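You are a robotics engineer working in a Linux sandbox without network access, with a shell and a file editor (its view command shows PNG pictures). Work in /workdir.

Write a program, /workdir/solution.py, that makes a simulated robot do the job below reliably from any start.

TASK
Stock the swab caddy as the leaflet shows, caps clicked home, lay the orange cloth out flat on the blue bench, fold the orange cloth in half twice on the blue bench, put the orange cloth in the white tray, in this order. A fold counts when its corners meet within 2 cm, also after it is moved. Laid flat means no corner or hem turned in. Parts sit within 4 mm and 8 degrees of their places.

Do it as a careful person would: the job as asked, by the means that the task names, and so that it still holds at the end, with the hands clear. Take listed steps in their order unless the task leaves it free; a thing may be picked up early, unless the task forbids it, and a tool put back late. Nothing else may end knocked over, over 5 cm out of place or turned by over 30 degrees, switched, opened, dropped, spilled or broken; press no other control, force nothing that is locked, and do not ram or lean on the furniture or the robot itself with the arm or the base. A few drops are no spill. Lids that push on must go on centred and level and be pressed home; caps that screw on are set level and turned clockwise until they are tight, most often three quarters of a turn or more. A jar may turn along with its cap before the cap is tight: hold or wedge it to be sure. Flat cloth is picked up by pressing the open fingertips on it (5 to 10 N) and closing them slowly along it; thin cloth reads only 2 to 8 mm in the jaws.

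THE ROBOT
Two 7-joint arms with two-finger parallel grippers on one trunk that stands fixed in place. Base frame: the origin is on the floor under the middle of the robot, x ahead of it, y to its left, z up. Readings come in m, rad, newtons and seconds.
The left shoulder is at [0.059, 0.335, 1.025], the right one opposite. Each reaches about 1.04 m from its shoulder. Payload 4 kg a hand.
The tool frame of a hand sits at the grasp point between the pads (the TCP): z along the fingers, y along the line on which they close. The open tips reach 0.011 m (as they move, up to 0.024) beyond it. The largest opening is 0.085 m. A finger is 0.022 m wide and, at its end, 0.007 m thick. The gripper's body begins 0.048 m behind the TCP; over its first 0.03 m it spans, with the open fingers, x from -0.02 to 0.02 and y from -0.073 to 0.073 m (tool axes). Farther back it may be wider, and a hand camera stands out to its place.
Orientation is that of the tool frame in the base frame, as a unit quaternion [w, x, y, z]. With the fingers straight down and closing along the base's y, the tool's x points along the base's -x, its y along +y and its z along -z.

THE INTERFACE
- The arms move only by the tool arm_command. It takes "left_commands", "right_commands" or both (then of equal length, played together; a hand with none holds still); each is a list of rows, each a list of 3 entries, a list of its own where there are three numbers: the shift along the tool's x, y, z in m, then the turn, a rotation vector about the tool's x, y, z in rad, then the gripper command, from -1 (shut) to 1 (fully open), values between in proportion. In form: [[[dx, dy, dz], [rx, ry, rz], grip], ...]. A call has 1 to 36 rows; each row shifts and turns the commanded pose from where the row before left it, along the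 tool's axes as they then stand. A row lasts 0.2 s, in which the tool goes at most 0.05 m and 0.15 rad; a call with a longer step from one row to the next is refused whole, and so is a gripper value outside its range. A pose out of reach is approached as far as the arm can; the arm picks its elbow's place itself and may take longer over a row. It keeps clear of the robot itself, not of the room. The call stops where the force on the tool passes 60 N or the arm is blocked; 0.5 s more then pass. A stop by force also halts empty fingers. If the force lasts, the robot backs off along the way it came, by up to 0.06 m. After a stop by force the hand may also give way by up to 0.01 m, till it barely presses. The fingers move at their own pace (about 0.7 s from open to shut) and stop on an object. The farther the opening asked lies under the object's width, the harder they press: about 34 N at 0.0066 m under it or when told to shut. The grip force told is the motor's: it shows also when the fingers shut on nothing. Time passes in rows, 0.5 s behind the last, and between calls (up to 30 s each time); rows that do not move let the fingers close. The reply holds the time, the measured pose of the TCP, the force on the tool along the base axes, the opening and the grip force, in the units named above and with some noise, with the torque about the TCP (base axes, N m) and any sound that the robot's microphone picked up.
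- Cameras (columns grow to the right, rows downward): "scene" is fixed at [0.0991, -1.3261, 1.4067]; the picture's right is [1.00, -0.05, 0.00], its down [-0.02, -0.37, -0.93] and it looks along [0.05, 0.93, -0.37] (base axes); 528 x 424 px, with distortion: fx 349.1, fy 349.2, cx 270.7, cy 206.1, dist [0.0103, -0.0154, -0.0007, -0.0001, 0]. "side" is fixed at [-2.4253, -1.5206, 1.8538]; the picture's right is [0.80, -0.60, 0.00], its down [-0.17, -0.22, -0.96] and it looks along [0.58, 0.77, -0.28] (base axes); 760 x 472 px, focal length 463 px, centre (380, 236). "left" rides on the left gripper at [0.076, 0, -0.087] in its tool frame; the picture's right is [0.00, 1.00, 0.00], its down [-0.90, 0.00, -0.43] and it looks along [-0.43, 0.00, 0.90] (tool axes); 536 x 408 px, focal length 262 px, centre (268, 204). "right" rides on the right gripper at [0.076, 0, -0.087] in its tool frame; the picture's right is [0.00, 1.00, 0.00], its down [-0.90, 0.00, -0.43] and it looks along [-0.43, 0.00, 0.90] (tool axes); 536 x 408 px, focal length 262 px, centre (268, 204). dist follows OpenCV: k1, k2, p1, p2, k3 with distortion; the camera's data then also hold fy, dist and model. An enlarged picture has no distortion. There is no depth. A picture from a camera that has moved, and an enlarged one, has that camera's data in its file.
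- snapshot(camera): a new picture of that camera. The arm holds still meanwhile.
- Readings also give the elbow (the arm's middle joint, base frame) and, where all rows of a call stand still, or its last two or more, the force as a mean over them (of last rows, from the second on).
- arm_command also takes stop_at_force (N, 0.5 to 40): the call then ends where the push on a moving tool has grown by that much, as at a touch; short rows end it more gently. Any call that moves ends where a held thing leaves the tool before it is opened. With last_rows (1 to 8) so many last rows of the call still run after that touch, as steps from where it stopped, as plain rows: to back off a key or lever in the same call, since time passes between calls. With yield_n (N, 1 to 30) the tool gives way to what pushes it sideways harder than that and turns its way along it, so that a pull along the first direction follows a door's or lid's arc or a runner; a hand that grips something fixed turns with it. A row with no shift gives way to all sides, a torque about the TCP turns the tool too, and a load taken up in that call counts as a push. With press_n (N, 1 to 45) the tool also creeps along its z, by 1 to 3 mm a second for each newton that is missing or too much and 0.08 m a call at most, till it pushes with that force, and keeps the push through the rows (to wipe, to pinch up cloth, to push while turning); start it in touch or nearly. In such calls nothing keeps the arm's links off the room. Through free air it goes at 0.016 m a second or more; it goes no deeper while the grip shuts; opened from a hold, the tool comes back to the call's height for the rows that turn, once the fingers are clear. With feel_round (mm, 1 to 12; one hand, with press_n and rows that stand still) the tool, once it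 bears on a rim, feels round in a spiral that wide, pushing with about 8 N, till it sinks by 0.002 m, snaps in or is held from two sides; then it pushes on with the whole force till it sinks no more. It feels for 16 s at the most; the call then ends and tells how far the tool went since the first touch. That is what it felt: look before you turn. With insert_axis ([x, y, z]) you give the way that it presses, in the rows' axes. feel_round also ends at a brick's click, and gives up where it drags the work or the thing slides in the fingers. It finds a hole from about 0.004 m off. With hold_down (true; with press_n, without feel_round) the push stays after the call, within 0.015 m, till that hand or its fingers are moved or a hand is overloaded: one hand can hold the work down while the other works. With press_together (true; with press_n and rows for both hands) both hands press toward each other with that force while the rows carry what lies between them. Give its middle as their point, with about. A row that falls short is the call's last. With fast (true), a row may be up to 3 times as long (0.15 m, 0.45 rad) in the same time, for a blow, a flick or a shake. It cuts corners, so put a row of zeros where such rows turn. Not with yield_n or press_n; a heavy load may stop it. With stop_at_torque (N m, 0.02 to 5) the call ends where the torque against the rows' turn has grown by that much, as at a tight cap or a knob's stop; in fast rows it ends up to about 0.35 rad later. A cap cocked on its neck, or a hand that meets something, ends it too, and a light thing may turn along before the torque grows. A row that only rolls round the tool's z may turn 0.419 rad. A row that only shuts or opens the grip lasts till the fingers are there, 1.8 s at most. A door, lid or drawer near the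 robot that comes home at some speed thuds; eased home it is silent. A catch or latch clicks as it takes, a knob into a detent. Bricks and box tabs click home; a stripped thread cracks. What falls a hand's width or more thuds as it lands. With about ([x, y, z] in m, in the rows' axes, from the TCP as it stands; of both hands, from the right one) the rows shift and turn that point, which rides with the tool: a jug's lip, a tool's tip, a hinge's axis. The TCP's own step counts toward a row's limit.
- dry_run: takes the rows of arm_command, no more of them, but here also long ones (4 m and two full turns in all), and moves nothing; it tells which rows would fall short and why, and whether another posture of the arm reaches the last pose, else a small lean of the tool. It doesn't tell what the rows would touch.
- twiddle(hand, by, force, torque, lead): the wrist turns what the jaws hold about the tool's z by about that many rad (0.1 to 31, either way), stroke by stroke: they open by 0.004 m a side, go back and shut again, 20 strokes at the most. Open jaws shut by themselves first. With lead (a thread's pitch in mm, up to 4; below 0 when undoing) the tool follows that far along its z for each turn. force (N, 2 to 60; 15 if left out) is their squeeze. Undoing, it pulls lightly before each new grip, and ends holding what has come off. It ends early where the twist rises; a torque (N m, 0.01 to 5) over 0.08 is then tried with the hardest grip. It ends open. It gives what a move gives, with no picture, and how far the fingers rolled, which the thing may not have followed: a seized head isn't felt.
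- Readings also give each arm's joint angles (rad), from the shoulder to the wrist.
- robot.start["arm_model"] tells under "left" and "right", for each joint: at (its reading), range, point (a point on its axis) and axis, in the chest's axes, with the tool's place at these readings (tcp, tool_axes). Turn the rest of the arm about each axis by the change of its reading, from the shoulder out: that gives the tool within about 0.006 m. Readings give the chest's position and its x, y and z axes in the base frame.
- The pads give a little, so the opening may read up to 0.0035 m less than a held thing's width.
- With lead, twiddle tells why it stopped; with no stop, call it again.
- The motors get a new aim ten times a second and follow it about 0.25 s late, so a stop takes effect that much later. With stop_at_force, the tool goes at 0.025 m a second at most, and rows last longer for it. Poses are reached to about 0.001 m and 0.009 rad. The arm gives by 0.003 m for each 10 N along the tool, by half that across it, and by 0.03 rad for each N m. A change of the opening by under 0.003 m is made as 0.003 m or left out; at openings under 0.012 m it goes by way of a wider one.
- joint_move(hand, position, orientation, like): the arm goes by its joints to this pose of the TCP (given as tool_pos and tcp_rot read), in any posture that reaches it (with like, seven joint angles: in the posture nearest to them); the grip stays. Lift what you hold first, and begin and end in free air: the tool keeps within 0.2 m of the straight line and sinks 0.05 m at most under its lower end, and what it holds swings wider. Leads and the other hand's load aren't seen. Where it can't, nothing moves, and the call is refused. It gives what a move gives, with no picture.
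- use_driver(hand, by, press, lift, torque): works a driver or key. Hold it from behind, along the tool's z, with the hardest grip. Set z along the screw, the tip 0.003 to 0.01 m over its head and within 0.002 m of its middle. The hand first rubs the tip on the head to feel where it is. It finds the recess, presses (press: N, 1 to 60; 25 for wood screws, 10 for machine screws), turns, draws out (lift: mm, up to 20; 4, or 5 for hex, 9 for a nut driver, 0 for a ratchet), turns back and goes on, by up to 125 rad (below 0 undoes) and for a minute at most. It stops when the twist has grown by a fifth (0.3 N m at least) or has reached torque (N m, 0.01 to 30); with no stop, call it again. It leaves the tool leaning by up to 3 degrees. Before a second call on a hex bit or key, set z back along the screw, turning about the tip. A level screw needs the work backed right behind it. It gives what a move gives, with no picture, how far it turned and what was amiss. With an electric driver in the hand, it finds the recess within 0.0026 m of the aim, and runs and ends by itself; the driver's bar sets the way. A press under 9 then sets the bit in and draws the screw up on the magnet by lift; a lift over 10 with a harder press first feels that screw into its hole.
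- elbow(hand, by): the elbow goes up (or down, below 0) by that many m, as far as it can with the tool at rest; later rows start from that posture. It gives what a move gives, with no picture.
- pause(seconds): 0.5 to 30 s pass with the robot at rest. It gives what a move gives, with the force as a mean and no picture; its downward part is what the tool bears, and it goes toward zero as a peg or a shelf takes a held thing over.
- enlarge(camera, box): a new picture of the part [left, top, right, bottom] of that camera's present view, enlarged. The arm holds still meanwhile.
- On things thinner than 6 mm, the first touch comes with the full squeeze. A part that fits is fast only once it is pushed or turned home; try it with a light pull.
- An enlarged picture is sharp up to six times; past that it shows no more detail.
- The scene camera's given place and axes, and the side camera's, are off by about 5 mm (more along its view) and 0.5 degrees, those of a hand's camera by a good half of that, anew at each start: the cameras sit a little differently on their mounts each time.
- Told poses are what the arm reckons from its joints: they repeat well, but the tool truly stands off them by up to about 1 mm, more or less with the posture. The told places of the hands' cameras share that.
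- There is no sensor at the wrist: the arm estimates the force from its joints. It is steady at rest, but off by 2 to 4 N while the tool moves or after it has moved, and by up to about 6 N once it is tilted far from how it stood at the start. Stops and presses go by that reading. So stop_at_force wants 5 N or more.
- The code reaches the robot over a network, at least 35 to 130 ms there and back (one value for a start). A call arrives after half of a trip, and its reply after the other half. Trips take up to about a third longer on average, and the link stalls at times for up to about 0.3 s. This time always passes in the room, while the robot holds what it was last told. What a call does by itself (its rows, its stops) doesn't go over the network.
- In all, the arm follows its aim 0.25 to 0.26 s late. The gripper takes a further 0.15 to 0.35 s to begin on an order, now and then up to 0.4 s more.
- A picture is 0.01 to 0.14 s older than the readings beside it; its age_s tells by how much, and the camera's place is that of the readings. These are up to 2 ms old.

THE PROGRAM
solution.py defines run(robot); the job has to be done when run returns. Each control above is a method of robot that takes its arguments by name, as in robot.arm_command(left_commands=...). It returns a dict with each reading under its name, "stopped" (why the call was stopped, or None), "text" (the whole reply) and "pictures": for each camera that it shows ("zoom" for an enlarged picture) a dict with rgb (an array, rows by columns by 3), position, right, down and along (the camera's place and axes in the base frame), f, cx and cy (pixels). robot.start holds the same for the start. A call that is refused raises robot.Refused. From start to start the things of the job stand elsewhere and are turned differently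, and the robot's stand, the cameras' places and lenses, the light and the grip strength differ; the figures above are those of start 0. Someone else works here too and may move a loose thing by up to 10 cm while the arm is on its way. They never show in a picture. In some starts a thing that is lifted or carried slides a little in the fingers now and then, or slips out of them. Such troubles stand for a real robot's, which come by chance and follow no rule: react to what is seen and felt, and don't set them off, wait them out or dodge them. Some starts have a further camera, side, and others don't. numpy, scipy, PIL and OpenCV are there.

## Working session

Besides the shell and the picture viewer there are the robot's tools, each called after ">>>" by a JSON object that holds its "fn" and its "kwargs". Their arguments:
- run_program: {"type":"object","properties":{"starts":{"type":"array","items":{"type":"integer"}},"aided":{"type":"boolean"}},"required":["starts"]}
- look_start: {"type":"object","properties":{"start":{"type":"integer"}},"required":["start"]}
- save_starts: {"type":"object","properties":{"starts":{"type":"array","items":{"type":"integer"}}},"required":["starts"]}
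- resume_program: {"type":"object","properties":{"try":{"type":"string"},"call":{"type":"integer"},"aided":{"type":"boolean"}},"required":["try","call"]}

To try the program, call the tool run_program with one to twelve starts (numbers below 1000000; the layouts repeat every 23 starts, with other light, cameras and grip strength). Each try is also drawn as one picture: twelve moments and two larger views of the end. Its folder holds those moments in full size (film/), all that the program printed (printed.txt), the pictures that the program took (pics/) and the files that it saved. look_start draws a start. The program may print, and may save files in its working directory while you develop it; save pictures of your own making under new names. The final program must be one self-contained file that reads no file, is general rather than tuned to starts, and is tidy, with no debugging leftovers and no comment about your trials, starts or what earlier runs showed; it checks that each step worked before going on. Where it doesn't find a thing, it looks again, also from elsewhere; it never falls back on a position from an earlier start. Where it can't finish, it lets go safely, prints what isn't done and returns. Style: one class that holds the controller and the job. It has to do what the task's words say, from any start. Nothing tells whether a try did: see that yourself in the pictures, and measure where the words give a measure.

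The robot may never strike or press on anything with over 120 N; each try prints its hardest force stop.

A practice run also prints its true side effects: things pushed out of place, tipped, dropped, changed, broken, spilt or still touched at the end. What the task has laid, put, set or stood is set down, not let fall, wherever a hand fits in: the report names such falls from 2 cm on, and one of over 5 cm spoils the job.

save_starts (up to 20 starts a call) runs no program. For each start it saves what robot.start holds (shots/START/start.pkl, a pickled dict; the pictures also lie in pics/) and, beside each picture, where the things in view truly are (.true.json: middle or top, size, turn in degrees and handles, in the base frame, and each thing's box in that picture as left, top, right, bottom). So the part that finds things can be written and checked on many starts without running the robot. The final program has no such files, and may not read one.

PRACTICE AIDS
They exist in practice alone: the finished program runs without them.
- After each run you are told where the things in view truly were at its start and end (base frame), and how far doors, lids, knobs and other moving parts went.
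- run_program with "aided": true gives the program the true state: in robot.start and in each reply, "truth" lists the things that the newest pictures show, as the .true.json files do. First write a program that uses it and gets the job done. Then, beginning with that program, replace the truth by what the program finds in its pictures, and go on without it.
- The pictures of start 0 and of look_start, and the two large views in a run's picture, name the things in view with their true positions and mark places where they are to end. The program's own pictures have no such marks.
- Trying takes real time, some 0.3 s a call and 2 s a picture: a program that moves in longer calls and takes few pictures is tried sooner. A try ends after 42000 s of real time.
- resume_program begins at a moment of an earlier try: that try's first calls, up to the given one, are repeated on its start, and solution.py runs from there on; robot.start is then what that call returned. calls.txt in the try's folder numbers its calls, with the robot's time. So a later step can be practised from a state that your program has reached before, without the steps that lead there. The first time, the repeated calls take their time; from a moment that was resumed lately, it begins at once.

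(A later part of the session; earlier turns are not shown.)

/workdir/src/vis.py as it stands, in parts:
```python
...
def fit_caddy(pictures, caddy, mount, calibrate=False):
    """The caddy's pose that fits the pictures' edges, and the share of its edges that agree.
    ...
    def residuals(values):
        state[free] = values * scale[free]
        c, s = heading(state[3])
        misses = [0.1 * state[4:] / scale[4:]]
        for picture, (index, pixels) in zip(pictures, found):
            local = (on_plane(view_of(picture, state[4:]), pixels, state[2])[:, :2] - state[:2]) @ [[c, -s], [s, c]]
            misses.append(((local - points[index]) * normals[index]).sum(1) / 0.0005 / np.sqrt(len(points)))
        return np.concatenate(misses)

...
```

```bash
cd /workdir && sed -i 's/misses = \[0.1 \* state\[4:\] \/ scale\[4:\]\]/misses = [0.5 * state[4:] \/ scale[4:]]/' src/vis.py && python3 t_cal.py | grep rough; cat > t_cal2.py <<'E'
import sys,pickle,time; sys.path.insert(0,'src')
from vis import *
np.set_printoptions(precision=2,suppress=True,linewidth=170)
def ld(s,n): return pickle.load(open(f'runs/021_start{s}/{n}.pkl','rb'))
M=pickle.load(open('v/mounts.pkl','rb'))
for s in [5,8,9]:
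    for n in ['over']+['cal%d'%i for i in range(5)]:
        p,r=ld(s,n); c,_,q=fit_caddy([p],np.r_[.81,.29,.782,0],M[s]); print(s,n,(c[:2]-[.81,.29])*1000,'%.2f %.2f'%(c[3],q),p['age_s'],p['position'],p['along'])
E
python3 t_cal2.py
```

```text
0 rough [-2.99  0.83] -0.18494415283203125 fit [ 0.19 -0.19  0.66] 0.16 mount [ 1.23 -0.13 -2.21] [ 0.15 -0.04 -0.04] q 0.96 0.3s
5 rough [3.8  1.12] 0.013628393411636353 fit [-1.72 -0.4   6.14] -0.39 mount [ 1.08  3.24 -0.87] [-0.02  0.06  0.06] q 0.93 0.2s
6 rough [0.48 0.76] -0.1307220458984375 fit [-0.07 -0.54  0.58] -0.22 mount [ 1.17  2.76 -0.05] [0.13 0.02 0.02] q 0.93 0.2s
7 rough [-0.38  3.12] -0.3915863037109375 fit [-1.47  0.07  1.85] -0.47 mount [ 1.36  3.52 -0.28] [0.23 0.23 0.03] q 0.94 0.2s
8 rough [ 5.99 -1.69] -0.13525390625 fit [-2.84 -0.03 11.93] 0.19 mount [-2.29  8.05 -9.17] [-0.16  0.04  0.02] q 0.86 0.2s
9 rough [-3.73  1.89] 0.08144835382699966 fit [0.64 2.33 2.74] -0.40 mount [-2.52 -1.09 -3.44] [0.25 0.06 0.62] q 0.95 0.2s
10 rough [ 4.23 -2.46] -0.185028076171875 fit [-0.29 -0.88  3.74] -0.06 mount [-0.72 -0.23  3.1 ] [-0.31 -0.06 -0.17] q 0.94 0.2s
11 rough [-4.12  1.6 ] -0.111541748046875 fit [-0.06  0.3   1.52] 0.03 mount [-0.01 -2.48 -0.92] [0.05 0.11 0.14] q 0.96 0.2s
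5 over [ 0.53 -0.42] -0.39 0.80 0.046 [0.7  0.29 1.11] [-0.1 -0.  -1. ]
5 cal0 [-1.37 -1.52] -0.48 0.67 0.047 [0.79 0.32 1.04] [-0.14 -0.32 -0.94]
5 cal1 [-0.12 -2.25] -0.40 0.81 0.038 [0.74 0.33 1.05] [ 0.23 -0.45 -0.86]
5 cal2 [-1.4 -0.1] -0.30 0.54 0.042 [0.8  0.29 1.03] [-0.26 -0.01 -0.96]
5 cal3 [-1.36  0.52] -0.42 0.69 0.056 [0.79 0.26 1.08] [-0.15  0.29 -0.94]
5 cal4 [-0.09  1.  ] -0.44 0.79 0.034 [0.74 0.26 1.05] [ 0.24  0.42 -0.88]
8 over [ 1.7  -1.19] 0.61 0.44 0.134 [0.7  0.29 1.11] [-0.09 -0.   -1.  ]
8 cal0 [-2.68 -3.14] 0.39 0.47 0.132 [0.79 0.32 1.04] [-0.14 -0.32 -0.94]
8 cal1 [ 0.29 -3.31] 0.83 0.47 0.106 [0.74 0.33 1.05] [ 0.24 -0.44 -0.87]
8 cal2 [-2.94 -0.96] -0.00 0.48 0.136 [0.8  0.29 1.03] [-0.27 -0.01 -0.96]
8 cal3 [-3.17 -0.3 ] 0.34 0.53 0.111 [0.79 0.27 1.08] [-0.14  0.3  -0.94]
8 cal4 [-0.13  1.16] -0.40 0.44 0.109 [0.74 0.26 1.05] [ 0.23  0.42 -0.88]
9 over [1.51 2.45] -0.41 0.99 0.044 [0.7  0.29 1.11] [-0.11 -0.   -0.99]
9 cal0 [0.6  1.46] -0.46 0.86 0.035 [0.79 0.32 1.04] [-0.14 -0.31 -0.94]
9 cal1 [1.62 1.79] -0.45 0.92 0.037 [0.74 0.33 1.05] [ 0.23 -0.44 -0.87]
9 cal2 [0.93 2.27] -0.43 0.85 0.032 [0.8  0.29 1.03] [-0.27 -0.01 -0.96]
9 cal3 [0.93 2.83] -0.43 0.89 0.048 [0.79 0.26 1.08] [-0.14  0.29 -0.94]
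9 cal4 [1.24 2.5 ] -0.43 0.96 0.048 [0.74 0.26 1.05] [ 0.23  0.42 -0.88]
```

```bash
cd /workdir && ls && cat base.py && cat cad.py
```

```text
base.py
cad.py
e1.py
e10.py
e2.py
e3.py
e4.py
e5.py
e6.py
e7.py
e8.py
e9.py
kin.py
m1.py
m2.py
mont.py
pics
runs
shots
solution.py
src
start0
summ.py
t_cal.py
t_cal2.py
v
import numpy as np, cv2, pickle
from scipy.spatial.transform import Rotation as Rot
np.set_printoptions(precision=4,suppress=True,linewidth=160)
def rot_of(q): return Rot.from_quat([q[1],q[2],q[3],q[0]])
def quat_of(R):
    q=R.as_quat(); return [float(q[3]),float(q[0]),float(q[1]),float(q[2])]
DOWN=rot_of([0,1,0,0])
def unit(a): return np.array([np.cos(np.radians(a)),np.sin(np.radians(a))])
def ang(v): return float(np.degrees(np.arctan2(v[1],v[0])))
def att(spin,tilt=0,heading=None): return np.r_[spin,tilt*unit(spin if heading is None else heading)]
def rot(a): return Rot.from_rotvec([a[2],-a[1],0],degrees=True)*Rot.from_euler('z',a[0],degrees=True)*DOWN
def att_of(R):
    z=R.apply([0,0,1]); t=np.degrees(np.arctan2(np.hypot(z[0],z[1]),-z[2])); l=t*unit(ang(z))
    x=(Rot.from_rotvec([l[1],-l[0],0],degrees=True).inv()*R).apply([1,0,0]); return np.r_[ang(x),l]
def grip_of(w): return float(np.clip(w/0.085*2-1,-1,1))
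def reach(h,p,a):
    w=np.array(p)-0.3095*rot(a).apply([0,0,1]); return np.linalg.norm(w-[0.059,0.335 if h=='left' else -0.335,1.025])
LIKE=[-0.1,0.5,-0.6,1.4,0.3,1.1,-0.5]
class B:
    def __init__(s,robot):
        s.r=robot; s.last=robot.start; s.n=0; s.truth=robot.start.get('truth')
        s.grip={h:(grip_of(robot.start[h+'_opening']) if robot.start[h+'_grip_force']<5 else -1) for h in ('left','right')}
    def pose(s,h): return np.array(s.last[h+'_tool_pos']),att_of(rot_of(s.last[h+'_tcp_rot']))
    def rows2(s,ways,step=0.04,turn=0.13):
        hands=sorted({h for w in ways for h in w}); cur={h:s.pose(h) for h in hands}; out={h:[] for h in hands}
        for w in ways:
            seg={};n=1
            for h in hands:
                p,a=cur[h]; t=w.get(h,(None,None))
                p1=p if t[0] is None else np.array(t[0],float); a1=a if t[1] is None else np.array(t[1],float)
                if len(t)>2 and t[2] is not None: s.grip[h]=grip_of(t[2])
                seg[h]=(p,a,p1,a1); cur[h]=(p1,a1)
                if reach(h,p1,a1)>0.728: print('   ! reach',h,p1,a1,reach(h,p1,a1))
                n=max(n,int(np.ceil(max(np.linalg.norm(p1-p)/step,np.radians(np.linalg.norm(a1-a))/turn))))
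            for h in hands:
                p,a,p1,a1=seg[h]
                for i in range(n):
                    R0=rot(a+(a1-a)*i/n); R1=rot(a+(a1-a)*(i+1)/n)
                    out[h].append([R0.inv().apply((p1-p)/n).tolist(),(R0.inv()*R1).as_rotvec().tolist(),s.grip[h]])
        return out
    def play(s,rows,**k):
        n=len(next(iter(rows.values())))
        for i in range(0,n,36):
            s.last=s.r.arm_command(**{h+'_commands':rows[h][i:i+36] for h in rows},**k)
            for l in s.last['text'].split('\n'):
                if not any(l.startswith(x) for x in ('time','left_','right_','chest','left joints','right joints','truth')): print('   |',l[:130])
            if s.last['stopped']: break
        return s.last
    def go2(s,ways,step=0.04,turn=0.13,**k): return s.play(s.rows2(ways,step,turn),**k)
    def go(s,h,way,step=0.04,turn=0.13,**k): return s.go2([{h:w} for w in way],step,turn,**k)
    def hold(s,hs,ws,**k):
        if isinstance(hs,str): hs=[hs]
        for h in hs: s.grip[h]=grip_of(ws[-1])
        return s.play({h:[[[0,0,0],[0,0,0],grip_of(w)] for w in ws] for h in hs},**k)
    def jm(s,h,p,a,like=None):
        s.last=s.r.joint_move(hand=h,position=list(map(float,p)),orientation=quat_of(rot(a)),like=like or LIKE); return s.last
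    def st(s,h,tag=''):
        l=s.last; print(tag,h,'t',l['time'],l[h+'_tool_pos'],'F',l[h+'_force'],'op',l[h+'_opening'],l[h+'_grip_force'],'q',np.round(l[h+'_joint angles'],1))
    def thing(s,name):
        return [t for t in s.truth if t['name']==name]
    def cloth(s,tag=''):
        for t in s.thing('orange cloth'):
            print(tag,'cloth',t['own_corners'],'open',t['lies_open'],'top',t['top_z']); return np.array(t['own_corners'])
    def snap(s,cam,name,box=None):
        r=s.r.snapshot(camera=cam) if box is None else s.r.enlarge(camera=cam,box=[int(x) for x in box])
        if r.get('truth'): s.truth=r['truth']
        p=r['pictures'][cam if box is None else 'zoom']
        pickle.dump((p,{k:v for k,v in r.items() if k!='pictures'}),open(name+'.pkl','wb'))
        cv2.imwrite(name+'.png',p['rgb'][:,:,::-1]); return p
def project(p,X):
    d=np.asarray(X)-p['position']; z=d@p['along']
    return np.stack([p['cx']+p['f']*(d@p['right'])/z,p['cy']+p['f']*(d@p['down'])/z],-1)
def onplane(p,uv,z):
    uv=np.asarray(uv,float); d=np.multiply.outer((uv[...,0]-p['cx'])/p['f'],p['right'])+np.multiply.outer((uv[...,1]-p['cy'])/p['f'],p['down'])+p['along']
    return p['position']+d*((z-p['position'][2])/d[...,2])[...,None]
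def ortho(p,z=0.741,x=(0.48,0.98),y=(-0.3,0.3),res=0.001):
    X,Y=np.meshgrid(np.arange(x[1],x[0],-res),np.arange(y[1],y[0],-res),indexing='ij')
    uv=project(p,np.dstack([X,Y,np.full_like(X,z)])).astype(np.float32)-0.5
    return cv2.remap(p['rgb'],uv[...,0],uv[...,1],cv2.INTER_LINEAR),X,Y
def orange(im):
    f=im.astype(float)+1; r,g,b=f[...,0],f[...,1],f[...,2]
    return (r>1.12*b)&(g<0.9*r)&(g>0.3*r)&(r>45)&((g-b)<0.75*(r-b))
def outline(p):
    im,X,Y=ortho(p); m=cv2.morphologyEx(orange(im).astype(np.uint8),cv2.MORPH_CLOSE,np.ones((3,3)))
    m[X<0.51]=0
    c=max(cv2.findContours(m,cv2.RETR_EXTERNAL,cv2.CHAIN_APPROX_NONE)[0],key=cv2.contourArea)[:,0]
    P=np.c_[X[c[:,1],c[:,0]],Y[c[:,1],c[:,0]]]
    d=np.r_[0,np.cumsum(np.linalg.norm(np.diff(np.r_[P,P[:1]],axis=0),axis=1))]
    t=np.arange(0,d[-1],0.001); P=np.c_[np.interp(t,d,np.r_[P[:,0],P[0,0]]),np.interp(t,d,np.r_[P[:,1],P[0,1]])]
    return P
def pinch_att(h,q,axis):
    """axis: heading of the closing line"""
    best=None
    for spin in (axis+90-360,axis-90,axis+90,axis-90+360,axis-90-360,axis+90+360):
        home=-20 if h=='left' else 20
        if abs(spin-home)>115: continue
        for tilt in range(-35,36,5):
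            a=att(spin,tilt); r=reach(h,[q[0],q[1],0.80],a)
            c=abs(tilt)/30+abs(spin-home)/200+max(0,r-0.69)*100
            if best is None or c<best[0]: best=(c,a)
    return best[1]
def tcp_for(q,a,z=0.741):
    """TCP for which the lowest fingertip edge touches q"""
    R=rot(a); zt=R.apply([0,0,1]); xt=R.apply([1,0,0]); t=np.hypot(a[1],a[2])
    off=0.0235*zt-0.011*xt*np.sign(xt[2])*min(1,t/8)
    return np.r_[q[:2],z]-off
def pinch(b,targets,w=0.03):
    T={}
    for h,(q,axis) in targets.items():
        a=pinch_att(h,q,axis); T[h]=(tcp_for(q,a),a); print('pinch',h,q,a)
    b.go2([{h:(p+[0,0,0.08],a,w) for h,(p,a) in T.items()},{h:(p+[0,0,0.002],a,w) for h,(p,a) in T.items()}])
    for h in T:
        b.hold(h,[w]*3+list(np.linspace(w,0,8))+[0]*2,press_n=7)
        if b.last['stopped']: b.hold(h,[0,0])
        b.st(h,'pinched')
    return T
def zoom_at(b,cam,name,X,size,full=None):
    r=b.r.snapshot(camera=cam); p=r['pictures'][cam]
    u,v=project(p,X); half=max(45,p['f']*size/2/np.linalg.norm(X-p['position']))
    H,W=p['rgb'].shape[:2]; u=np.clip(u,half,W-half); v=np.clip(v,half*.76,H-half*.76)
    return b.snap(cam,name,[u-half,v-half*.76,u+half,v+half*.76])
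def pinch2(b,targets,w=0.03,n=8,press=7,pre=2):
    T={}
    for h,t in targets.items():
        q=t[0]; a=pinch_att(h,q,t[1]) if np.isscalar(t[1]) else t[1]; T[h]=(tcp_for(q,a),a); print('pinch',h,q,a)
    b.go2([{h:(p+[0,0,0.05],a,w) for h,(p,a) in T.items()},{h:(p+[0,0,0.001],a,w) for h,(p,a) in T.items()}])
    t0=b.last['time']
    b.hold(list(T),[w]*pre+list(np.linspace(w,0,n))+[0],press_n=press)
    if b.last['stopped']: b.hold(list(T),[0,0])
    for h in T: b.st(h,'pinched %.1f'%(b.last['time']-t0))
    return T
def slowclose(b,hs,w,n,extra=4):
    ws=list(np.linspace(w,0,n+1)[1:])+[0]*extra
    for h in hs: b.grip[h]=-1
    return b.play({h:[[[0,0,0.00002],[0,0,0],grip_of(x)] for x in ws] for h in hs})
HOLES={'spray':(0,0.068),'tube0':(0.014,0.016),'tube1':(0.014,-0.030),'torch':(0.014,-0.076),'vial':(-0.021,-0.007),'brush':(-0.022,-0.053)}
def tip_of(w):
    s=(w/2-0.0057)/0.0575; return 0.0575*np.sqrt(1-s*s)-0.033
def hand_points(w):
    h=w/2; t=tip_of(w)
    prof=np.array([(0.011,h+0.0075,t),(0.011,h+0.0075,t-0.018),(0.011,h+0.014,t-0.022),(0.0135,h+0.016,t-0.037),(0.0135,h+0.031,t-0.048),(0.02,0.069,-0.068),(0.02,0.069,-0.09)])
    P=[]
    for a,b in zip(prof[:-1],prof[1:]):
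        for f in np.linspace(0,1,4):
            x,y,z=a+(b-a)*f
            inner=h if z>t-0.045 else 0
            P+=[(sx*x,sy*yy,z) for sx in (-1,0,1) for sy in (-1,1) for yy in (y,(y+inner)/2,inner)]
    for z in np.arange(-0.07,-0.32,-0.025):
        r=0.04 if z>-0.14 else 0.05
        P+=[(r*np.cos(a),r*np.sin(a),z) for a in np.linspace(0,2*np.pi,12,endpoint=False)]
    P+=[(0.076+x,y,-0.095+z) for x in (-0.02,0,0.02) for y in (-0.045,-0.022,0,0.022,0.045) for z in (-0.015,0.018)]
    return np.array(P)
def clearance(p,a,w,obst,floor=0.748):
    Q=rot(a).apply(hand_points(w))+p; c=Q[:,2].min()-floor+0.008
    for x,y,r,top in obst:
        c=min(c,np.maximum(np.hypot(Q[:,0]-x,Q[:,1]-y)-r,Q[:,2]-top).min())
    return c
def tcp_at(G,a,w,inset=0.012): return np.array(G)-rot(a).apply([0,0,tip_of(w)-inset])
def best_spin(G,lean,w,obst,rise):
    best=None
    for spin in range(-90,91,10):
        a=att(spin,lean); p=tcp_at(G,a,w)
        if max(reach('left',p,a),reach('left',p+[0,0,rise],a))>0.71: continue
        c=clearance(p,a,w,obst); v=min(c,0.005)*1000-abs(spin)/30
        if best is None or v>best[0]: best=(v,spin,c)
    return best
def plan(G0,G1,w,obst,w1=None):
    best=None
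    for lean in (20,25,30,35,40):
        a=best_spin(G0,lean,w,obst,0.12); b=best_spin(G1,lean,w1 or w,obst,0.11)
        if a and b:
            v=a[0]+b[0]-lean/2
            if best is None or v>best[0]: best=(v,lean,a[1],b[1],a[2],b[2])
    print('plan',np.round(best,3)); return att(best[2],best[1]),att(best[3],best[1])
CAM=np.array([0.076,0,-0.087]); 
def view_pose(h,target,spin,dist,row=150,leans=(0,5,10,15,20,25,30,35,40)):
    t=np.radians(25.5)+np.arctan((row-204)/262); ray=np.array([-np.sin(t),0,np.cos(t)])
    hd=ang(np.array(target[:2])-[0.059,0.335 if h=='left' else -0.335])
    for l in leans:
        a=att(spin,l,hd); p=np.array(target)-rot(a).apply(CAM+dist*ray)
        if reach(h,p,a)<0.70: break
    return p,a
def zoom(b,h,name,X,half):
    p,a=b.pose(h); R=rot(a); c=p+R.apply(CAM); d=R.inv().apply(X-c); z=d@[-0.4305,0,0.9026]
    u=268+262*d[1]/z; v=204+262*(d@[-0.9026,0,-0.4305])/z; r=np.clip(262*half/z,35,200)
    u=np.clip(u,r*1.31,536-r*1.31); v=np.clip(v,r,408-r)
    return b.snap(h,name,[u-r*1.31,v-r,u+r*1.31,v+r])
```

```bash
cd /workdir && cat e9.py && cat src/vis.py && cat t_cal2.py
```

```text
def run(robot):
    b=B(robot); h='left'
    b.jm(h,[0.55,0.28,1.0],att(0,10))
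    b.go(h,[([0.66,0.29,1.0],att(0,20),0.085)]); b.snap(h,'over')
    def show(tag,names):
        for t in b.truth:
            if t['name'] in names: print('  ',tag,t['name'],t['centre'],'tilt',t['tilt'],t['foot_top_z'],'yaw',t['yaw'])
    C=b.thing('swab caddy')[0]; cc=np.array(C['centre'][:2])
    posts=[(*t['centre'][:2],0.008,0.798) for t in b.thing('test swab')]+[(*t['centre'][:2],0.013,0.77) for t in b.thing('swab tube')]+[(cc[0],cc[1]+y,0.04,0.782) for y in (-0.07,-0.035,0,0.035,0.07)]
    for i,(spin,D) in enumerate([(45,0.26),(90,0.28),(0,0.25),(-45,0.3),(-90,0.28)]):
        p,a=view_pose(h,np.r_[cc,0.782],spin,D,120); print(p,a); b.go(h,[(p,a)]); b.snap(h,'cal%d'%i); b.st(h)
    b.go(h,[([0.66,0.29,1.0],att(0,20),0.085)])
    steps=[('swab tube','tube0',0.017,0.063,0.754),('swab tube','tube1',0.017,0.063,0.754),('test swab','tube0',0.018,0.069,0.773),('test swab','tube1',0.018,0.069,0.773),
           ('alcohol spray','spray',0.036,0.062,0.754),('spray cap','spray',0.027,0.02,0.832),('inspection torch','torch',0.027,0.074,0.754),('test strip vial','vial',0.023,0.051,0.754),('die brush','brush',0.013,0.064,0.754)]
    for i,(name,hole,d,g,seat) in enumerate(steps):
      for attempt in range(3):
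        tag='s%d%s'%(i,'abc'[attempt])
        b.go(h,[([0.66,0.29,1.0],att(0,20),0.085)]); b.snap(h,tag+'_over')
        world=b.truth; C=b.thing('swab caddy')[0]; cc=np.array(C['centre'][:2]); H={k:cc+Rot.from_euler('z',C['yaw']+90,degrees=True).apply([*v,0])[:2] for k,v in HOLES.items()}
        c=[t for t in world if t['name']==name and np.linalg.norm(np.array(t['centre'][:2])-H[hole])>0.01 and t['centre'][0]<cc[0]-0.03]
        if not c: print('MISSING',name); break
        c=max(c,key=lambda t:t['centre'][1]); print('STEP',i,name,c['centre'],c['tilt'],'caddy',C['centre'],C['yaw'])
        if c['tilt']>10 and name!='die brush' or c['centre'][2]<0.7: print('FALLEN'); break
        obst=[p for p in posts if np.hypot(p[0]-c['centre'][0],p[1]-c['centre'][1])>0.01]+[(*t['centre'][:2],t['size'][0]/2,t['foot_top_z'][1]) for t in world if t is not c and 'foot_top_z' in t and t['size'][0]<0.05 and np.linalg.norm(np.array(t['centre'][:2])-H[hole])>0.01]
        G0=np.r_[c['centre'][:2],c['foot_top_z'][0]+g]; G1=np.r_[H[hole],seat+g]; w=d+0.012
        top=np.r_[c['centre'][:2],c['foot_top_z'][1]]
        p,a=view_pose(h,top,0,0.985-top[2],179,[20,25,30]); b.go(h,[(p,a,0.05)]); zoom(b,h,tag+'_top',top,0.06 if i==8 else 0.03)
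        if not any(t['name']==name and np.linalg.norm(np.array(t['centre'])-c['centre'])<0.004 for t in b.truth): print('MOVED before look'); continue
        if name=='die brush':
            G0=np.r_[c['centre'][0]-0.0505+g,c['centre'][1],c['foot_top_z'][0]+0.0065]; a0,a1=att(c['yaw']+90,-10),att(0,80)
            p0=tcp_at(G0,a0,d,0.004); p1=tcp_at(G1,a1,d,0.004)
            b.go(h,[(p0+[-0.03,0,0.07],a0,w),(p0+[0,0,0.03],a0,w)])
        else:
            a0,a1=plan(G0,G1,w,obst,d+0.007)
            p0=tcp_at(G0,a0,d); p1=tcp_at(G1,a1,d)
            b.go(h,[(np.r_[p0[:2],0.885],a0,w)])
        b.go(h,[(p0,a0,w)]); zoom(b,h,tag+'_pre',G0,0.03)
        if not any(t['name']==name and np.linalg.norm(np.array(t['centre'])-c['centre'])<0.004 for t in b.truth): print('MOVED before grasp'); b.go(h,[(np.r_[p0[:2],0.9],a0,w)]); continue
        b.hold(h,[0]); b.st(h,'grasp')
        zc=(0.86 if i<6 else 0.797)+g
        rim=0.782 if seat<0.76 else (0.829 if 'swab' in name else 0.856)
        ph=p1+[0,0,rim-seat+0.012]; zc=max(zc,ph[2])
        if name=='die brush':
            b.go(h,[(p0+[0,0,0.01],a0),([0.70,0.22,0.86],att(0,10)),([0.73,0.237,0.87],att(0,80)),(ph,a1)],step=0.025,turn=0.1)
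        else: b.go(h,[(np.r_[p0[:2],zc],a0),(np.r_[p1[:2],zc],a1),(ph,a1)],step=0.025,turn=0.1)
        if b.last['stopped'] or b.last['left_opening']<0.005:
            b.st(h,'LOST'); robot.pause(seconds=2); b.go(h,[(b.pose(h)[0]*[1,1,0]+[0,0,0.95],None)]); continue
        b.go(h,[(ph,a1)]); Gh=G1+ph-p1; zoom(b,h,tag+'_hole',Gh-[0,0,0.02],0.04); b.st(h,'above')
        t=[t for t in b.truth if t['name']==name and t['foot_top_z'][0]>0.77]
        if t:
            t=max(t,key=lambda t:t['centre'][2]); print('INHAND',name,np.round(1000*(np.r_[t['centre'][:2],t['foot_top_z'][0]+g]-Gh-(b.pose(h)[0]-ph)),1),t['tilt'])
        b.go(h,[(p1-[0,0,0.015],a1)],step=0.005,stop_at_force=6); gap=b.pose(h)[0][2]-p1[2]; print('gap %.4f'%gap,b.last['left_force'])
        if gap>0.008:
            b.hold(h,[0]*3,press_n=8,feel_round=5,insert_axis=rot(a1).inv().apply([0,0,-1]).tolist()); b.st(h,'FELT'); print('gap %.4f'%(b.pose(h)[0][2]-p1[2]))
        if seat>0.76:
            for k in range(5):
                b.play({h:[[rot(a1).inv().apply([0,0,-0.005]).tolist(),[0,0,0],-1]]*2+[[[0,0,0],[0,0,0],-1]]*2}); b.st(h,'pressed')
                if b.last.get('heard') or b.last['left_force'][2]>42: break
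            b.play({h:[[rot(a1).inv().apply([0,0,0.005]).tolist(),[0,0,0],-1]]*(2*k+2)}); b.st(h,'eased')
        b.hold(h,[d+0.007])
        p=b.pose(h)[0]; b.go(h,[(np.r_[p[:2],0.93] if name!='die brush' else p+[-0.04,0,0.02],a1)]); break
    b.go(h,[([0.70,0.25,0.95],att(0,60)),([0.66,0.29,1.0],att(0,20),0.085)]); b.snap(h,'end')
import cv2
import numpy as np
from types import SimpleNamespace
from scipy import ndimage
from scipy.optimize import least_squares
from scipy.spatial.transform import Rotation

UP = np.array([0.0, 0.0, 1.0])

# The caddy in its own frame: x to its back, y to its left, origin in the middle of its top.
CADDY_HALF = (0.038, 0.098)
CADDY_HEIGHT = 0.034
HOLE_DEPTH = 0.028
BOARD_THICKNESS = 0.008
HOLES = {
    "spray": (0.0, 0.068, 0.0192),
    "left tube": (0.014, 0.016, 0.0096),
    "right tube": (0.014, -0.030, 0.0096),
    "torch": (0.014, -0.076, 0.011),
    "vial": (-0.021, -0.007, 0.011),
    "brush": (-0.022, -0.053, 0.0073),
}

# Each part along its axis, from its foot up. bands: (from, to, radius, colour, end shows);
# rims: (height, radius) of the circles seen from above; grasp: height and width of the hold.
PARTS = {
    "tube": SimpleNamespace(
        length=0.075, grasp=0.063, width=0.017, rims=[(0.075, 0.0082), (0.075, 0.0068)],
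        bands=[(0.050, 0.066, 0.0085, "white", False)]),
    "swab": SimpleNamespace(
        length=0.076, grasp=0.068, width=0.018, rims=[(0.075, 0.009)],
        bands=[(0.056, 0.076, 0.009, "red", True)]),
    "spray": SimpleNamespace(
        length=0.102, grasp=0.062, width=0.036, rims=[(0.074, 0.018), (0.088, 0.0113)],
        bands=[(0.0, 0.054, 0.018, "white", False), (0.069, 0.080, 0.017, "white", True)]),
    "cap": SimpleNamespace(
        length=0.029, grasp=0.020, width=0.027, rims=[(0.0285, 0.0134)],
        bands=[(0.0, 0.029, 0.0134, "blue", True)]),
    "torch": SimpleNamespace(
        length=0.085, grasp=0.074, width=0.027, rims=[(0.084, 0.0134), (0.085, 0.0113)],
        bands=[(0.0, 0.062, 0.010, "black", False), (0.066, 0.084, 0.0134, "black", False),
               (0.085, 0.085, 0.011, "white", True)]),
    "vial": SimpleNamespace(
        length=0.056, grasp=0.050, width=0.023, rims=[(0.0555, 0.0114)],
        bands=[(0.0, 0.044, 0.010, "purple", False), (0.045, 0.056, 0.0114, "white", True)]),
    "brush": SimpleNamespace(
        length=0.101, grasp=0.060, width=0.013, rims=[],
        bands=[(0.0, 0.070, 0.0065, "green", False), (0.082, 0.101, 0.006, "white", True)]),
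}


def heading(degrees):
    angle = np.radians(degrees)
    return np.stack([np.cos(angle), np.sin(angle)], -1)


def bearing(vector):
    return float(np.degrees(np.arctan2(vector[1], vector[0])))


def unit(vector):
    return vector / (np.linalg.norm(vector, axis=-1, keepdims=True) + 1e-12)


def at_height(xy, z):
    xy = np.asarray(xy, float)[..., :2]
    return np.concatenate([xy, np.broadcast_to(z, xy.shape[:-1])[..., None]], -1)


def ramp(value, low, high):
    return np.clip((value - low) / (high - low), 0.0, 1.0)


def view_of(picture, mount):
    """A picture with its camera's place, corrected by the mount's shift and turn."""
    axes = np.array([picture["right"], picture["down"], picture["along"]], float).T
    return SimpleNamespace(
        picture=picture, rgb=picture["rgb"], f=picture["f"], centre=np.array([picture["cx"], picture["cy"]]),
        position=np.array(picture["position"]) + axes @ mount[:3],
        axes=axes @ Rotation.from_rotvec(mount[3:]).as_matrix())


def project(view, points):
    local = (np.asarray(points) - view.position) @ view.axes
    return view.centre + view.f * local[..., :2] / np.maximum(local[..., 2:], 1e-3)


def on_plane(view, pixels, z):
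    rays = at_height((np.asarray(pixels, float) - view.centre) / view.f, 1.0) @ view.axes.T
    return view.position + rays * ((z - view.position[2]) / rays[..., 2])[..., None]


def sample(view, image, points):
    """The image's values where these points show; nan outside it."""
    pixels = project(view, points) - 0.5
    where = [pixels[..., 1], pixels[..., 0]]
    if image.ndim == 2:
        return ndimage.map_coordinates(image, where, np.float32, order=1, cval=np.nan)
    return np.stack([sample(view, image[..., c], points) for c in range(image.shape[2])], -1)


def colour_maps(rgb, grey):
    """How well each pixel fits each colour name, given the colour that grey has in the picture."""
    r, g, b = np.moveaxis(cv2.GaussianBlur(rgb.astype(np.float32), (0, 0), 0.7) / np.float32(grey) + 0.02, -1, 0)
    top = np.maximum(np.maximum(r, g), b)
    lit = ramp(top, 0.2, 0.35)
    return {
        "white": ramp(np.minimum(np.minimum(r, g), 1.15 * b), 1.08, 1.3),
        "black": ramp(top, 0.6, 0.4),
        "red": ramp((r - g) / r, 0.2, 0.4) * ramp((g - b) / r, 0.2, 0.1) * ramp((r - b) / r, 0.1, 0.3) * lit,
        "blue": ramp((b - r) / b, 0.48, 0.62) * ramp((b - g) / b, 0.15, 0.28) * lit,
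        "purple": ramp((np.minimum(r, b) - g) / top, 0.05, 0.15) * ramp(b / r, 0.9, 1.1) * lit,
        "green": ramp((g - np.maximum(r, b)) / g, 0.1, 0.25) * lit,
    }


def yellow_mask(rgb):
    r, g, b = np.moveaxis(rgb.astype(np.float32) + 1, -1, 0)
    return (np.minimum(r, g) - b > 0.25 * np.maximum(r, g)) & (g > 0.76 * r) & (r > 0.8 * g) & (g > 90)


def from_caddy(caddy, points):
    """Points of the caddy's frame in the base frame; caddy is (x, y, z, yaw in degrees)."""
    points = np.asarray(points, float)
    c, s = heading(caddy[3])
    return at_height(points[..., :2] @ np.array([[c, s], [-s, c]]) + caddy[:2], caddy[2])


def caddy_edges():
    """Points on the edges of the caddy's top, and the way out of the yellow at each."""
    points, normals = [], []
    for axis in (0, 1):
        for side in (-1, 1):
            normal = side * np.eye(2)[axis]
            along = np.eye(2)[1 - axis]
            for t in np.arange(0.012 - CADDY_HALF[1 - axis], CADDY_HALF[1 - axis] - 0.01, 0.004):
                points.append(normal * CADDY_HALF[axis] + along * t)
                normals.append(normal)
            for t in (-0.004, 0.0, 0.004):
                points.append(HOLES["brush"][:2] + normal * HOLES["brush"][2] + along * t)
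                normals.append(-normal)
    for name, (x, y, radius) in HOLES.items():
        if name != "brush":
            ring = heading(np.arange(0, 360, 15))
            points.extend([x, y] + radius * ring)
            normals.extend(-ring)
    return np.array(points), np.array(normals)


def rough_caddy(view, z):
    """The caddy's pose from the yellow patch that has its shape, or None."""
    labels, count = ndimage.label(cv2.morphologyEx(yellow_mask(view.rgb).astype(np.uint8), cv2.MORPH_CLOSE,
                                                   np.ones((5, 5))))
    best = None
    for label in range(1, count + 1):
        rows, columns = np.nonzero(labels == label)
        if len(rows) < 500:
            continue
        points = on_plane(view, np.c_[columns, rows] + 0.5, z)[:, :2]
        middle, (a, b), angle = cv2.minAreaRect(np.float32(points))
        misfit = abs(max(a, b) - 2 * CADDY_HALF[1]) + abs(min(a, b) - 2 * CADDY_HALF[0] - 0.01)
        if misfit < 0.06 and (best is None or misfit < best[0]):
            best = (misfit, np.array(middle), angle if a < b else angle + 90)
    if best is None:
        return None
    points, normals = caddy_edges()
    top = np.float32(yellow_mask(view.rgb)) * view.rgb[..., :2].sum(-1)
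    top = cv2.GaussianBlur(ramp(top / np.percentile(top[top > 0], 70), 0.7, 0.95), (0, 0), 1.0)
    shifts = np.stack(np.meshgrid(*[np.arange(-0.014, 0.0141, 0.002)] * 2), -1).reshape(-1, 1, 2)
    trials = []
    for yaw in best[2] + np.array([-4, -2, 0, 2, 4, 176, 178, 180, 182, 184]):
        pose = np.r_[best[1], z, (yaw + 180) % 360 - 180]
        inner, outer = (sample(view, top, from_caddy(pose, points + k * normals) + at_height(shifts, 0.0))
                        for k in (-0.0025, 0.0025))
        scores = np.nan_to_num(inner - outer).mean(1)
        trials.append((scores.max(), pose + np.r_[shifts[scores.argmax(), 0], 0, 0]))
    score, pose = max(trials, key=lambda trial: trial[0])
    return pose if score > 0.35 else None


def seen_caddy_edges(view, caddy, span):
    """Where the caddy's edges show in the picture: their indices and pixels."""
    points, normals = caddy_edges()
    steps = np.linspace(-span, span, 25)
    lines = from_caddy(caddy, points[:, None] + steps[:, None] * normals[:, None])
    colours = sample(view, view.rgb, lines)
    inner = sample(view, yellow_mask(view.rgb).astype(np.float32), lines[:, 0]) > 0.9
    away = np.linalg.norm(colours - colours[:, :3].mean(1, keepdims=True), axis=-1)
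    slope = ndimage.gaussian_filter1d(np.nan_to_num(away), 1.5, axis=1, order=1, mode="nearest")
    slope *= np.exp(-0.5 * (steps / span) ** 2)
    weight = np.maximum(slope - 0.7 * slope.max(1, keepdims=True), 0) + 1e-9
    offset = weight @ steps / weight.sum(1)
    good = inner & np.isfinite(away).all(1) & (np.nan_to_num(away).max(1) > 25) & (np.abs(offset) < 0.8 * span)
    return np.flatnonzero(good), project(view, from_caddy(caddy, points + offset[:, None] * normals))[good]


def fit_caddy(pictures, caddy, mount, calibrate=False):
    """The caddy's pose that fits the pictures' edges, and the share of its edges that agree.

    With calibrate, its height and the camera's mount are fitted too."""
    points, normals = caddy_edges()
    state = np.r_[caddy, mount]
    free = list(range(10)) if calibrate else [0, 1, 3]
    scale = np.r_[0.003, 0.003, 0.003, 1.0, [0.003] * 3, [0.005] * 3]

    def residuals(values):
        state[free] = values * scale[free]
        c, s = heading(state[3])
        misses = [0.5 * state[4:] / scale[4:]]
        for picture, (index, pixels) in zip(pictures, found):
            local = (on_plane(view_of(picture, state[4:]), pixels, state[2])[:, :2] - state[:2]) @ [[c, -s], [s, c]]
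            misses.append(((local - points[index]) * normals[index]).sum(1) / 0.0005 / np.sqrt(len(points)))
        return np.concatenate(misses)

    for span in (0.007, 0.005, 0.003, 0.002):
        found = [seen_caddy_edges(view_of(picture, state[4:]), state[:4], span) for picture in pictures]
        fit = least_squares(residuals, state[free] / scale[free], loss="soft_l1", f_scale=1 / np.sqrt(len(points)))
        misses = residuals(fit.x)[6:] * np.sqrt(len(points))
    return state[:4], state[4:], np.sum(np.abs(misses) < 2) / (len(points) * len(pictures))


def part_score(view, maps, kind, foot, axis):
    """How well the picture shows this part with its foot and axis so (arrays of trials)."""
    part = PARTS[kind]
    sight = unit(view.position - foot - part.grasp * axis)
    across = unit(np.cross(axis, sight + 1e-4))
    facing = np.cross(across, axis)
    upward = np.cross(sight, across)
    cosine = (axis * sight).sum(-1)
    sine = np.sqrt(np.maximum(1 - cosine ** 2, 0))
    total = weights = 0.0
    for low, high, radius, colour, shows in part.bands:
        def mean(points):
            return np.nan_to_num(sample(view, maps[colour], np.array(points))).mean(0)
        side = mean([foot + t * axis + radius * (c * across + s * facing)
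                     for t in low + (high - low) * np.array([0.15, 0.5, 0.85]) for c, s in heading([55, 90, 125])])
        side_area = 2 * radius * (high - low) * sine
        end_area = np.pi * radius ** 2 * np.maximum(cosine, 0) * shows
        end = mean([foot + high * axis + 0.75 * radius * (c * across + s * facing)
                    for c, s in heading(np.arange(0, 360, 45))]) if shows else 0.0
        outline = [foot + t * axis + radius * (c * across - s * np.sign(cosine + 1e-9)[:, None] * facing)
                   + 0.003 * (c * across + s * upward)
                   for t, angles in ((high, [0, 45, 90, 135, 180]), (low, [180, 225, 270, 315, 360]))
                   for c, s in heading(angles)]
        area = side_area + end_area + 1e-9
        total = total + np.sqrt(area) * ((side * side_area + end * end_area) / area - mean(outline))
        weights = weights + np.sqrt(area)
    return total / np.maximum(weights, 0.009), weights


def find_rim(view, kind, guess, span):
    """An upright part's foot from the circles at its top, and how clear they are."""
    ring = heading(np.arange(0, 360, 10))
    image = np.log(cv2.GaussianBlur(view.rgb.astype(np.float32), (0, 0), 0.8) + 20)
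    best = np.array(guess, float)
    for reach, step in ((span, 0.0007), (0.0007, 0.00015)):
        ticks = np.arange(-reach, reach + 1e-6, step)
        feet = best + at_height(np.stack(np.meshgrid(ticks, ticks), -1).reshape(-1, 1, 2), 0.0)
        score = 0.0
        for height, radius in PARTS[kind].rims:
            inner, outer = (sample(view, image, feet + at_height(ring * (radius + k), height)) for k in (-5e-4, 5e-4))
            contrast = np.linalg.norm(np.nan_to_num(inner - outer), axis=-1)
            score = score + np.sqrt(contrast).mean(1) / len(PARTS[kind].rims)
        best = feet[score.argmax(), 0]
        if step > 0.0005:
            usual = np.median(score)
    return best, score.max() - usual
import sys,pickle,time; sys.path.insert(0,'src')
from vis import *
np.set_printoptions(precision=2,suppress=True,linewidth=170)
def ld(s,n): return pickle.load(open(f'runs/021_start{s}/{n}.pkl','rb'))
M=pickle.load(open('v/mounts.pkl','rb'))
for s in [5,8,9]:
    for n in ['over']+['cal%d'%i for i in range(5)]:
        p,r=ld(s,n); c,_,q=fit_caddy([p],np.r_[.81,.29,.782,0],M[s]); print(s,n,(c[:2]-[.81,.29])*1000,'%.2f %.2f'%(c[3],q),p['age_s'],p['position'],p['along'])
```

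```bash
cd /workdir && ls runs | tail -20 && ls runs/021_start5 | head -50 && cat t_cal.py && cat mont.py && python3 mont.py -o v/m.png -c 3 runs/021_start5/over.png runs/021_start5/cal[0-4].png
```

```text
012_start0
013_start0
014_start0
015_start0
016_start0
017_start0
018_start0
019_start0
020_start1
020_start2
020_start3
020_start4
021_start0
021_start10
021_start11
021_start5
021_start6
021_start7
021_start8
021_start9
cal0.pkl
cal0.png
cal1.pkl
cal1.png
cal2.pkl
cal2.png
cal3.pkl
cal3.png
cal4.pkl
cal4.png
calls.txt
end.pkl
end.png
film
film.png
over.pkl
over.png
pics
printed.txt
s0a_hole.pkl
s0a_hole.png
s0a_over.pkl
s0a_over.png
s0a_pre.pkl
s0a_pre.png
s0a_top.pkl
s0a_top.png
s1a_hole.pkl
s1a_hole.png
s1a_over.pkl
s1a_over.png
s1a_pre.pkl
s1a_pre.png
s1a_top.pkl
s1a_top.png
s2a_hole.pkl
s2a_hole.png
s2a_over.pkl
s2a_over.png
s2a_pre.pkl
s2a_pre.png
s2a_top.pkl
s2a_top.png
s3a_hole.pkl
s3a_hole.png
s3a_over.pkl
s3a_over.png
s3a_pre.pkl
s3a_pre.png
s3a_top.pkl
import sys,pickle,time; sys.path.insert(0,'src')
from vis import *
np.set_printoptions(precision=2,suppress=True,linewidth=170)
def ld(s,n): return pickle.load(open(f'runs/021_start{s}/{n}.pkl','rb'))
M={}
for s in [0,5,6,7,8,9,10,11]:
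    t0=time.time()
    p,r=ld(s,'over'); c=rough_caddy(view_of(p,np.zeros(6)),0.782)
    P=[p]+[ld(s,'cal%d'%i)[0] for i in range(5)]
    c1,m,q=fit_caddy(P,c,np.zeros(6),True); M[s]=m
    print(s,'rough',(c[:2]-[.81,.29])*1000,c[3],'fit',(c1[:3]-[.81,.29,.782])*1000,'%.2f'%c1[3],'mount',m[:3]*1000,np.degrees(m[3:]),'q %.2f'%q,'%.1fs'%(time.time()-t0))
    E=[]
    for i,k in enumerate(['tube','tube','swab','swab','spray','cap','torch','vial']):
        p,r=ld(s,'s%da_top'%i); v=view_of(p,m); 
        T=min([t for t in r['truth'] if 'foot_top_z' in t and k in t['name'] and t['size'][0]<0.05],key=lambda t:np.linalg.norm(t['centre'][:2]-v.position[:2]))
        f,q=find_rim(v,k,np.r_[T['centre'][:2],0.748]+[0.002,-0.002,0],0.008); E.append(np.r_[(f[:2]-T['centre'][:2])*1000,q])
    print('   ',' '.join('%4.1f,%4.1f(%.2f)'%tuple(e) for e in E))
    E=[]
    for n in ['s%da_over'%i for i in range(9)]+['end']:
        p,r=ld(s,n); T=[t for t in r['truth'] if t['name']=='swab caddy'][0]
        c=rough_caddy(view_of(p,m),c1[2])
        if c is None: E.append([99,99,0]); continue
        c,_,q=fit_caddy([p],c,m); E.append(np.r_[(c[:2]-T['centre'][:2])*1000,q])
    print('   ',' '.join('%4.1f,%4.1f(%.2f)'%tuple(e) for e in E))
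pickle.dump(M,open('v/mounts.pkl','wb'))
import sys
from PIL import Image, ImageDraw
def mont(out,files,cols=3,rot=0,scale=1.0):
    ims=[Image.open(f).convert('RGB') for f in files]
    if rot: ims=[i.rotate(rot,expand=True) for i in ims]
    if scale!=1: ims=[i.resize((int(i.width*scale),int(i.height*scale)),Image.LANCZOS) for i in ims]
    w=max(i.width for i in ims);h=max(i.height for i in ims)
    rows=(len(ims)+cols-1)//cols
    M=Image.new('RGB',(w*min(cols,len(ims)),h*rows))
    for k,(i,f) in enumerate(zip(ims,files)):
        M.paste(i,((k%cols)*w,(k//cols)*h)); d=ImageDraw.Draw(M)
        t=f.split('/')[-1][:-4]
        if len(set(x.split('/')[1] for x in files if '/' in x))>1: t=f.split('/')[1]+' '+t
        d.rectangle([(k%cols)*w,(k//cols)*h,(k%cols)*w+6*len(t)+4,(k//cols)*h+12],fill='black')
        d.text(((k%cols)*w+2,(k//cols)*h),t,fill='yellow')
    M.save(out)
if __name__=='__main__':
    import argparse
    a=argparse.ArgumentParser(); a.add_argument('files',nargs='+'); a.add_argument('-o',default='v/m.png'); a.add_argument('-c',type=int,default=3); a.add_argument('-r',type=int,default=0); a.add_argument('-s',type=float,default=1)
    a=a.parse_args(); mont(a.o,a.files,a.c,a.r,a.s)
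```

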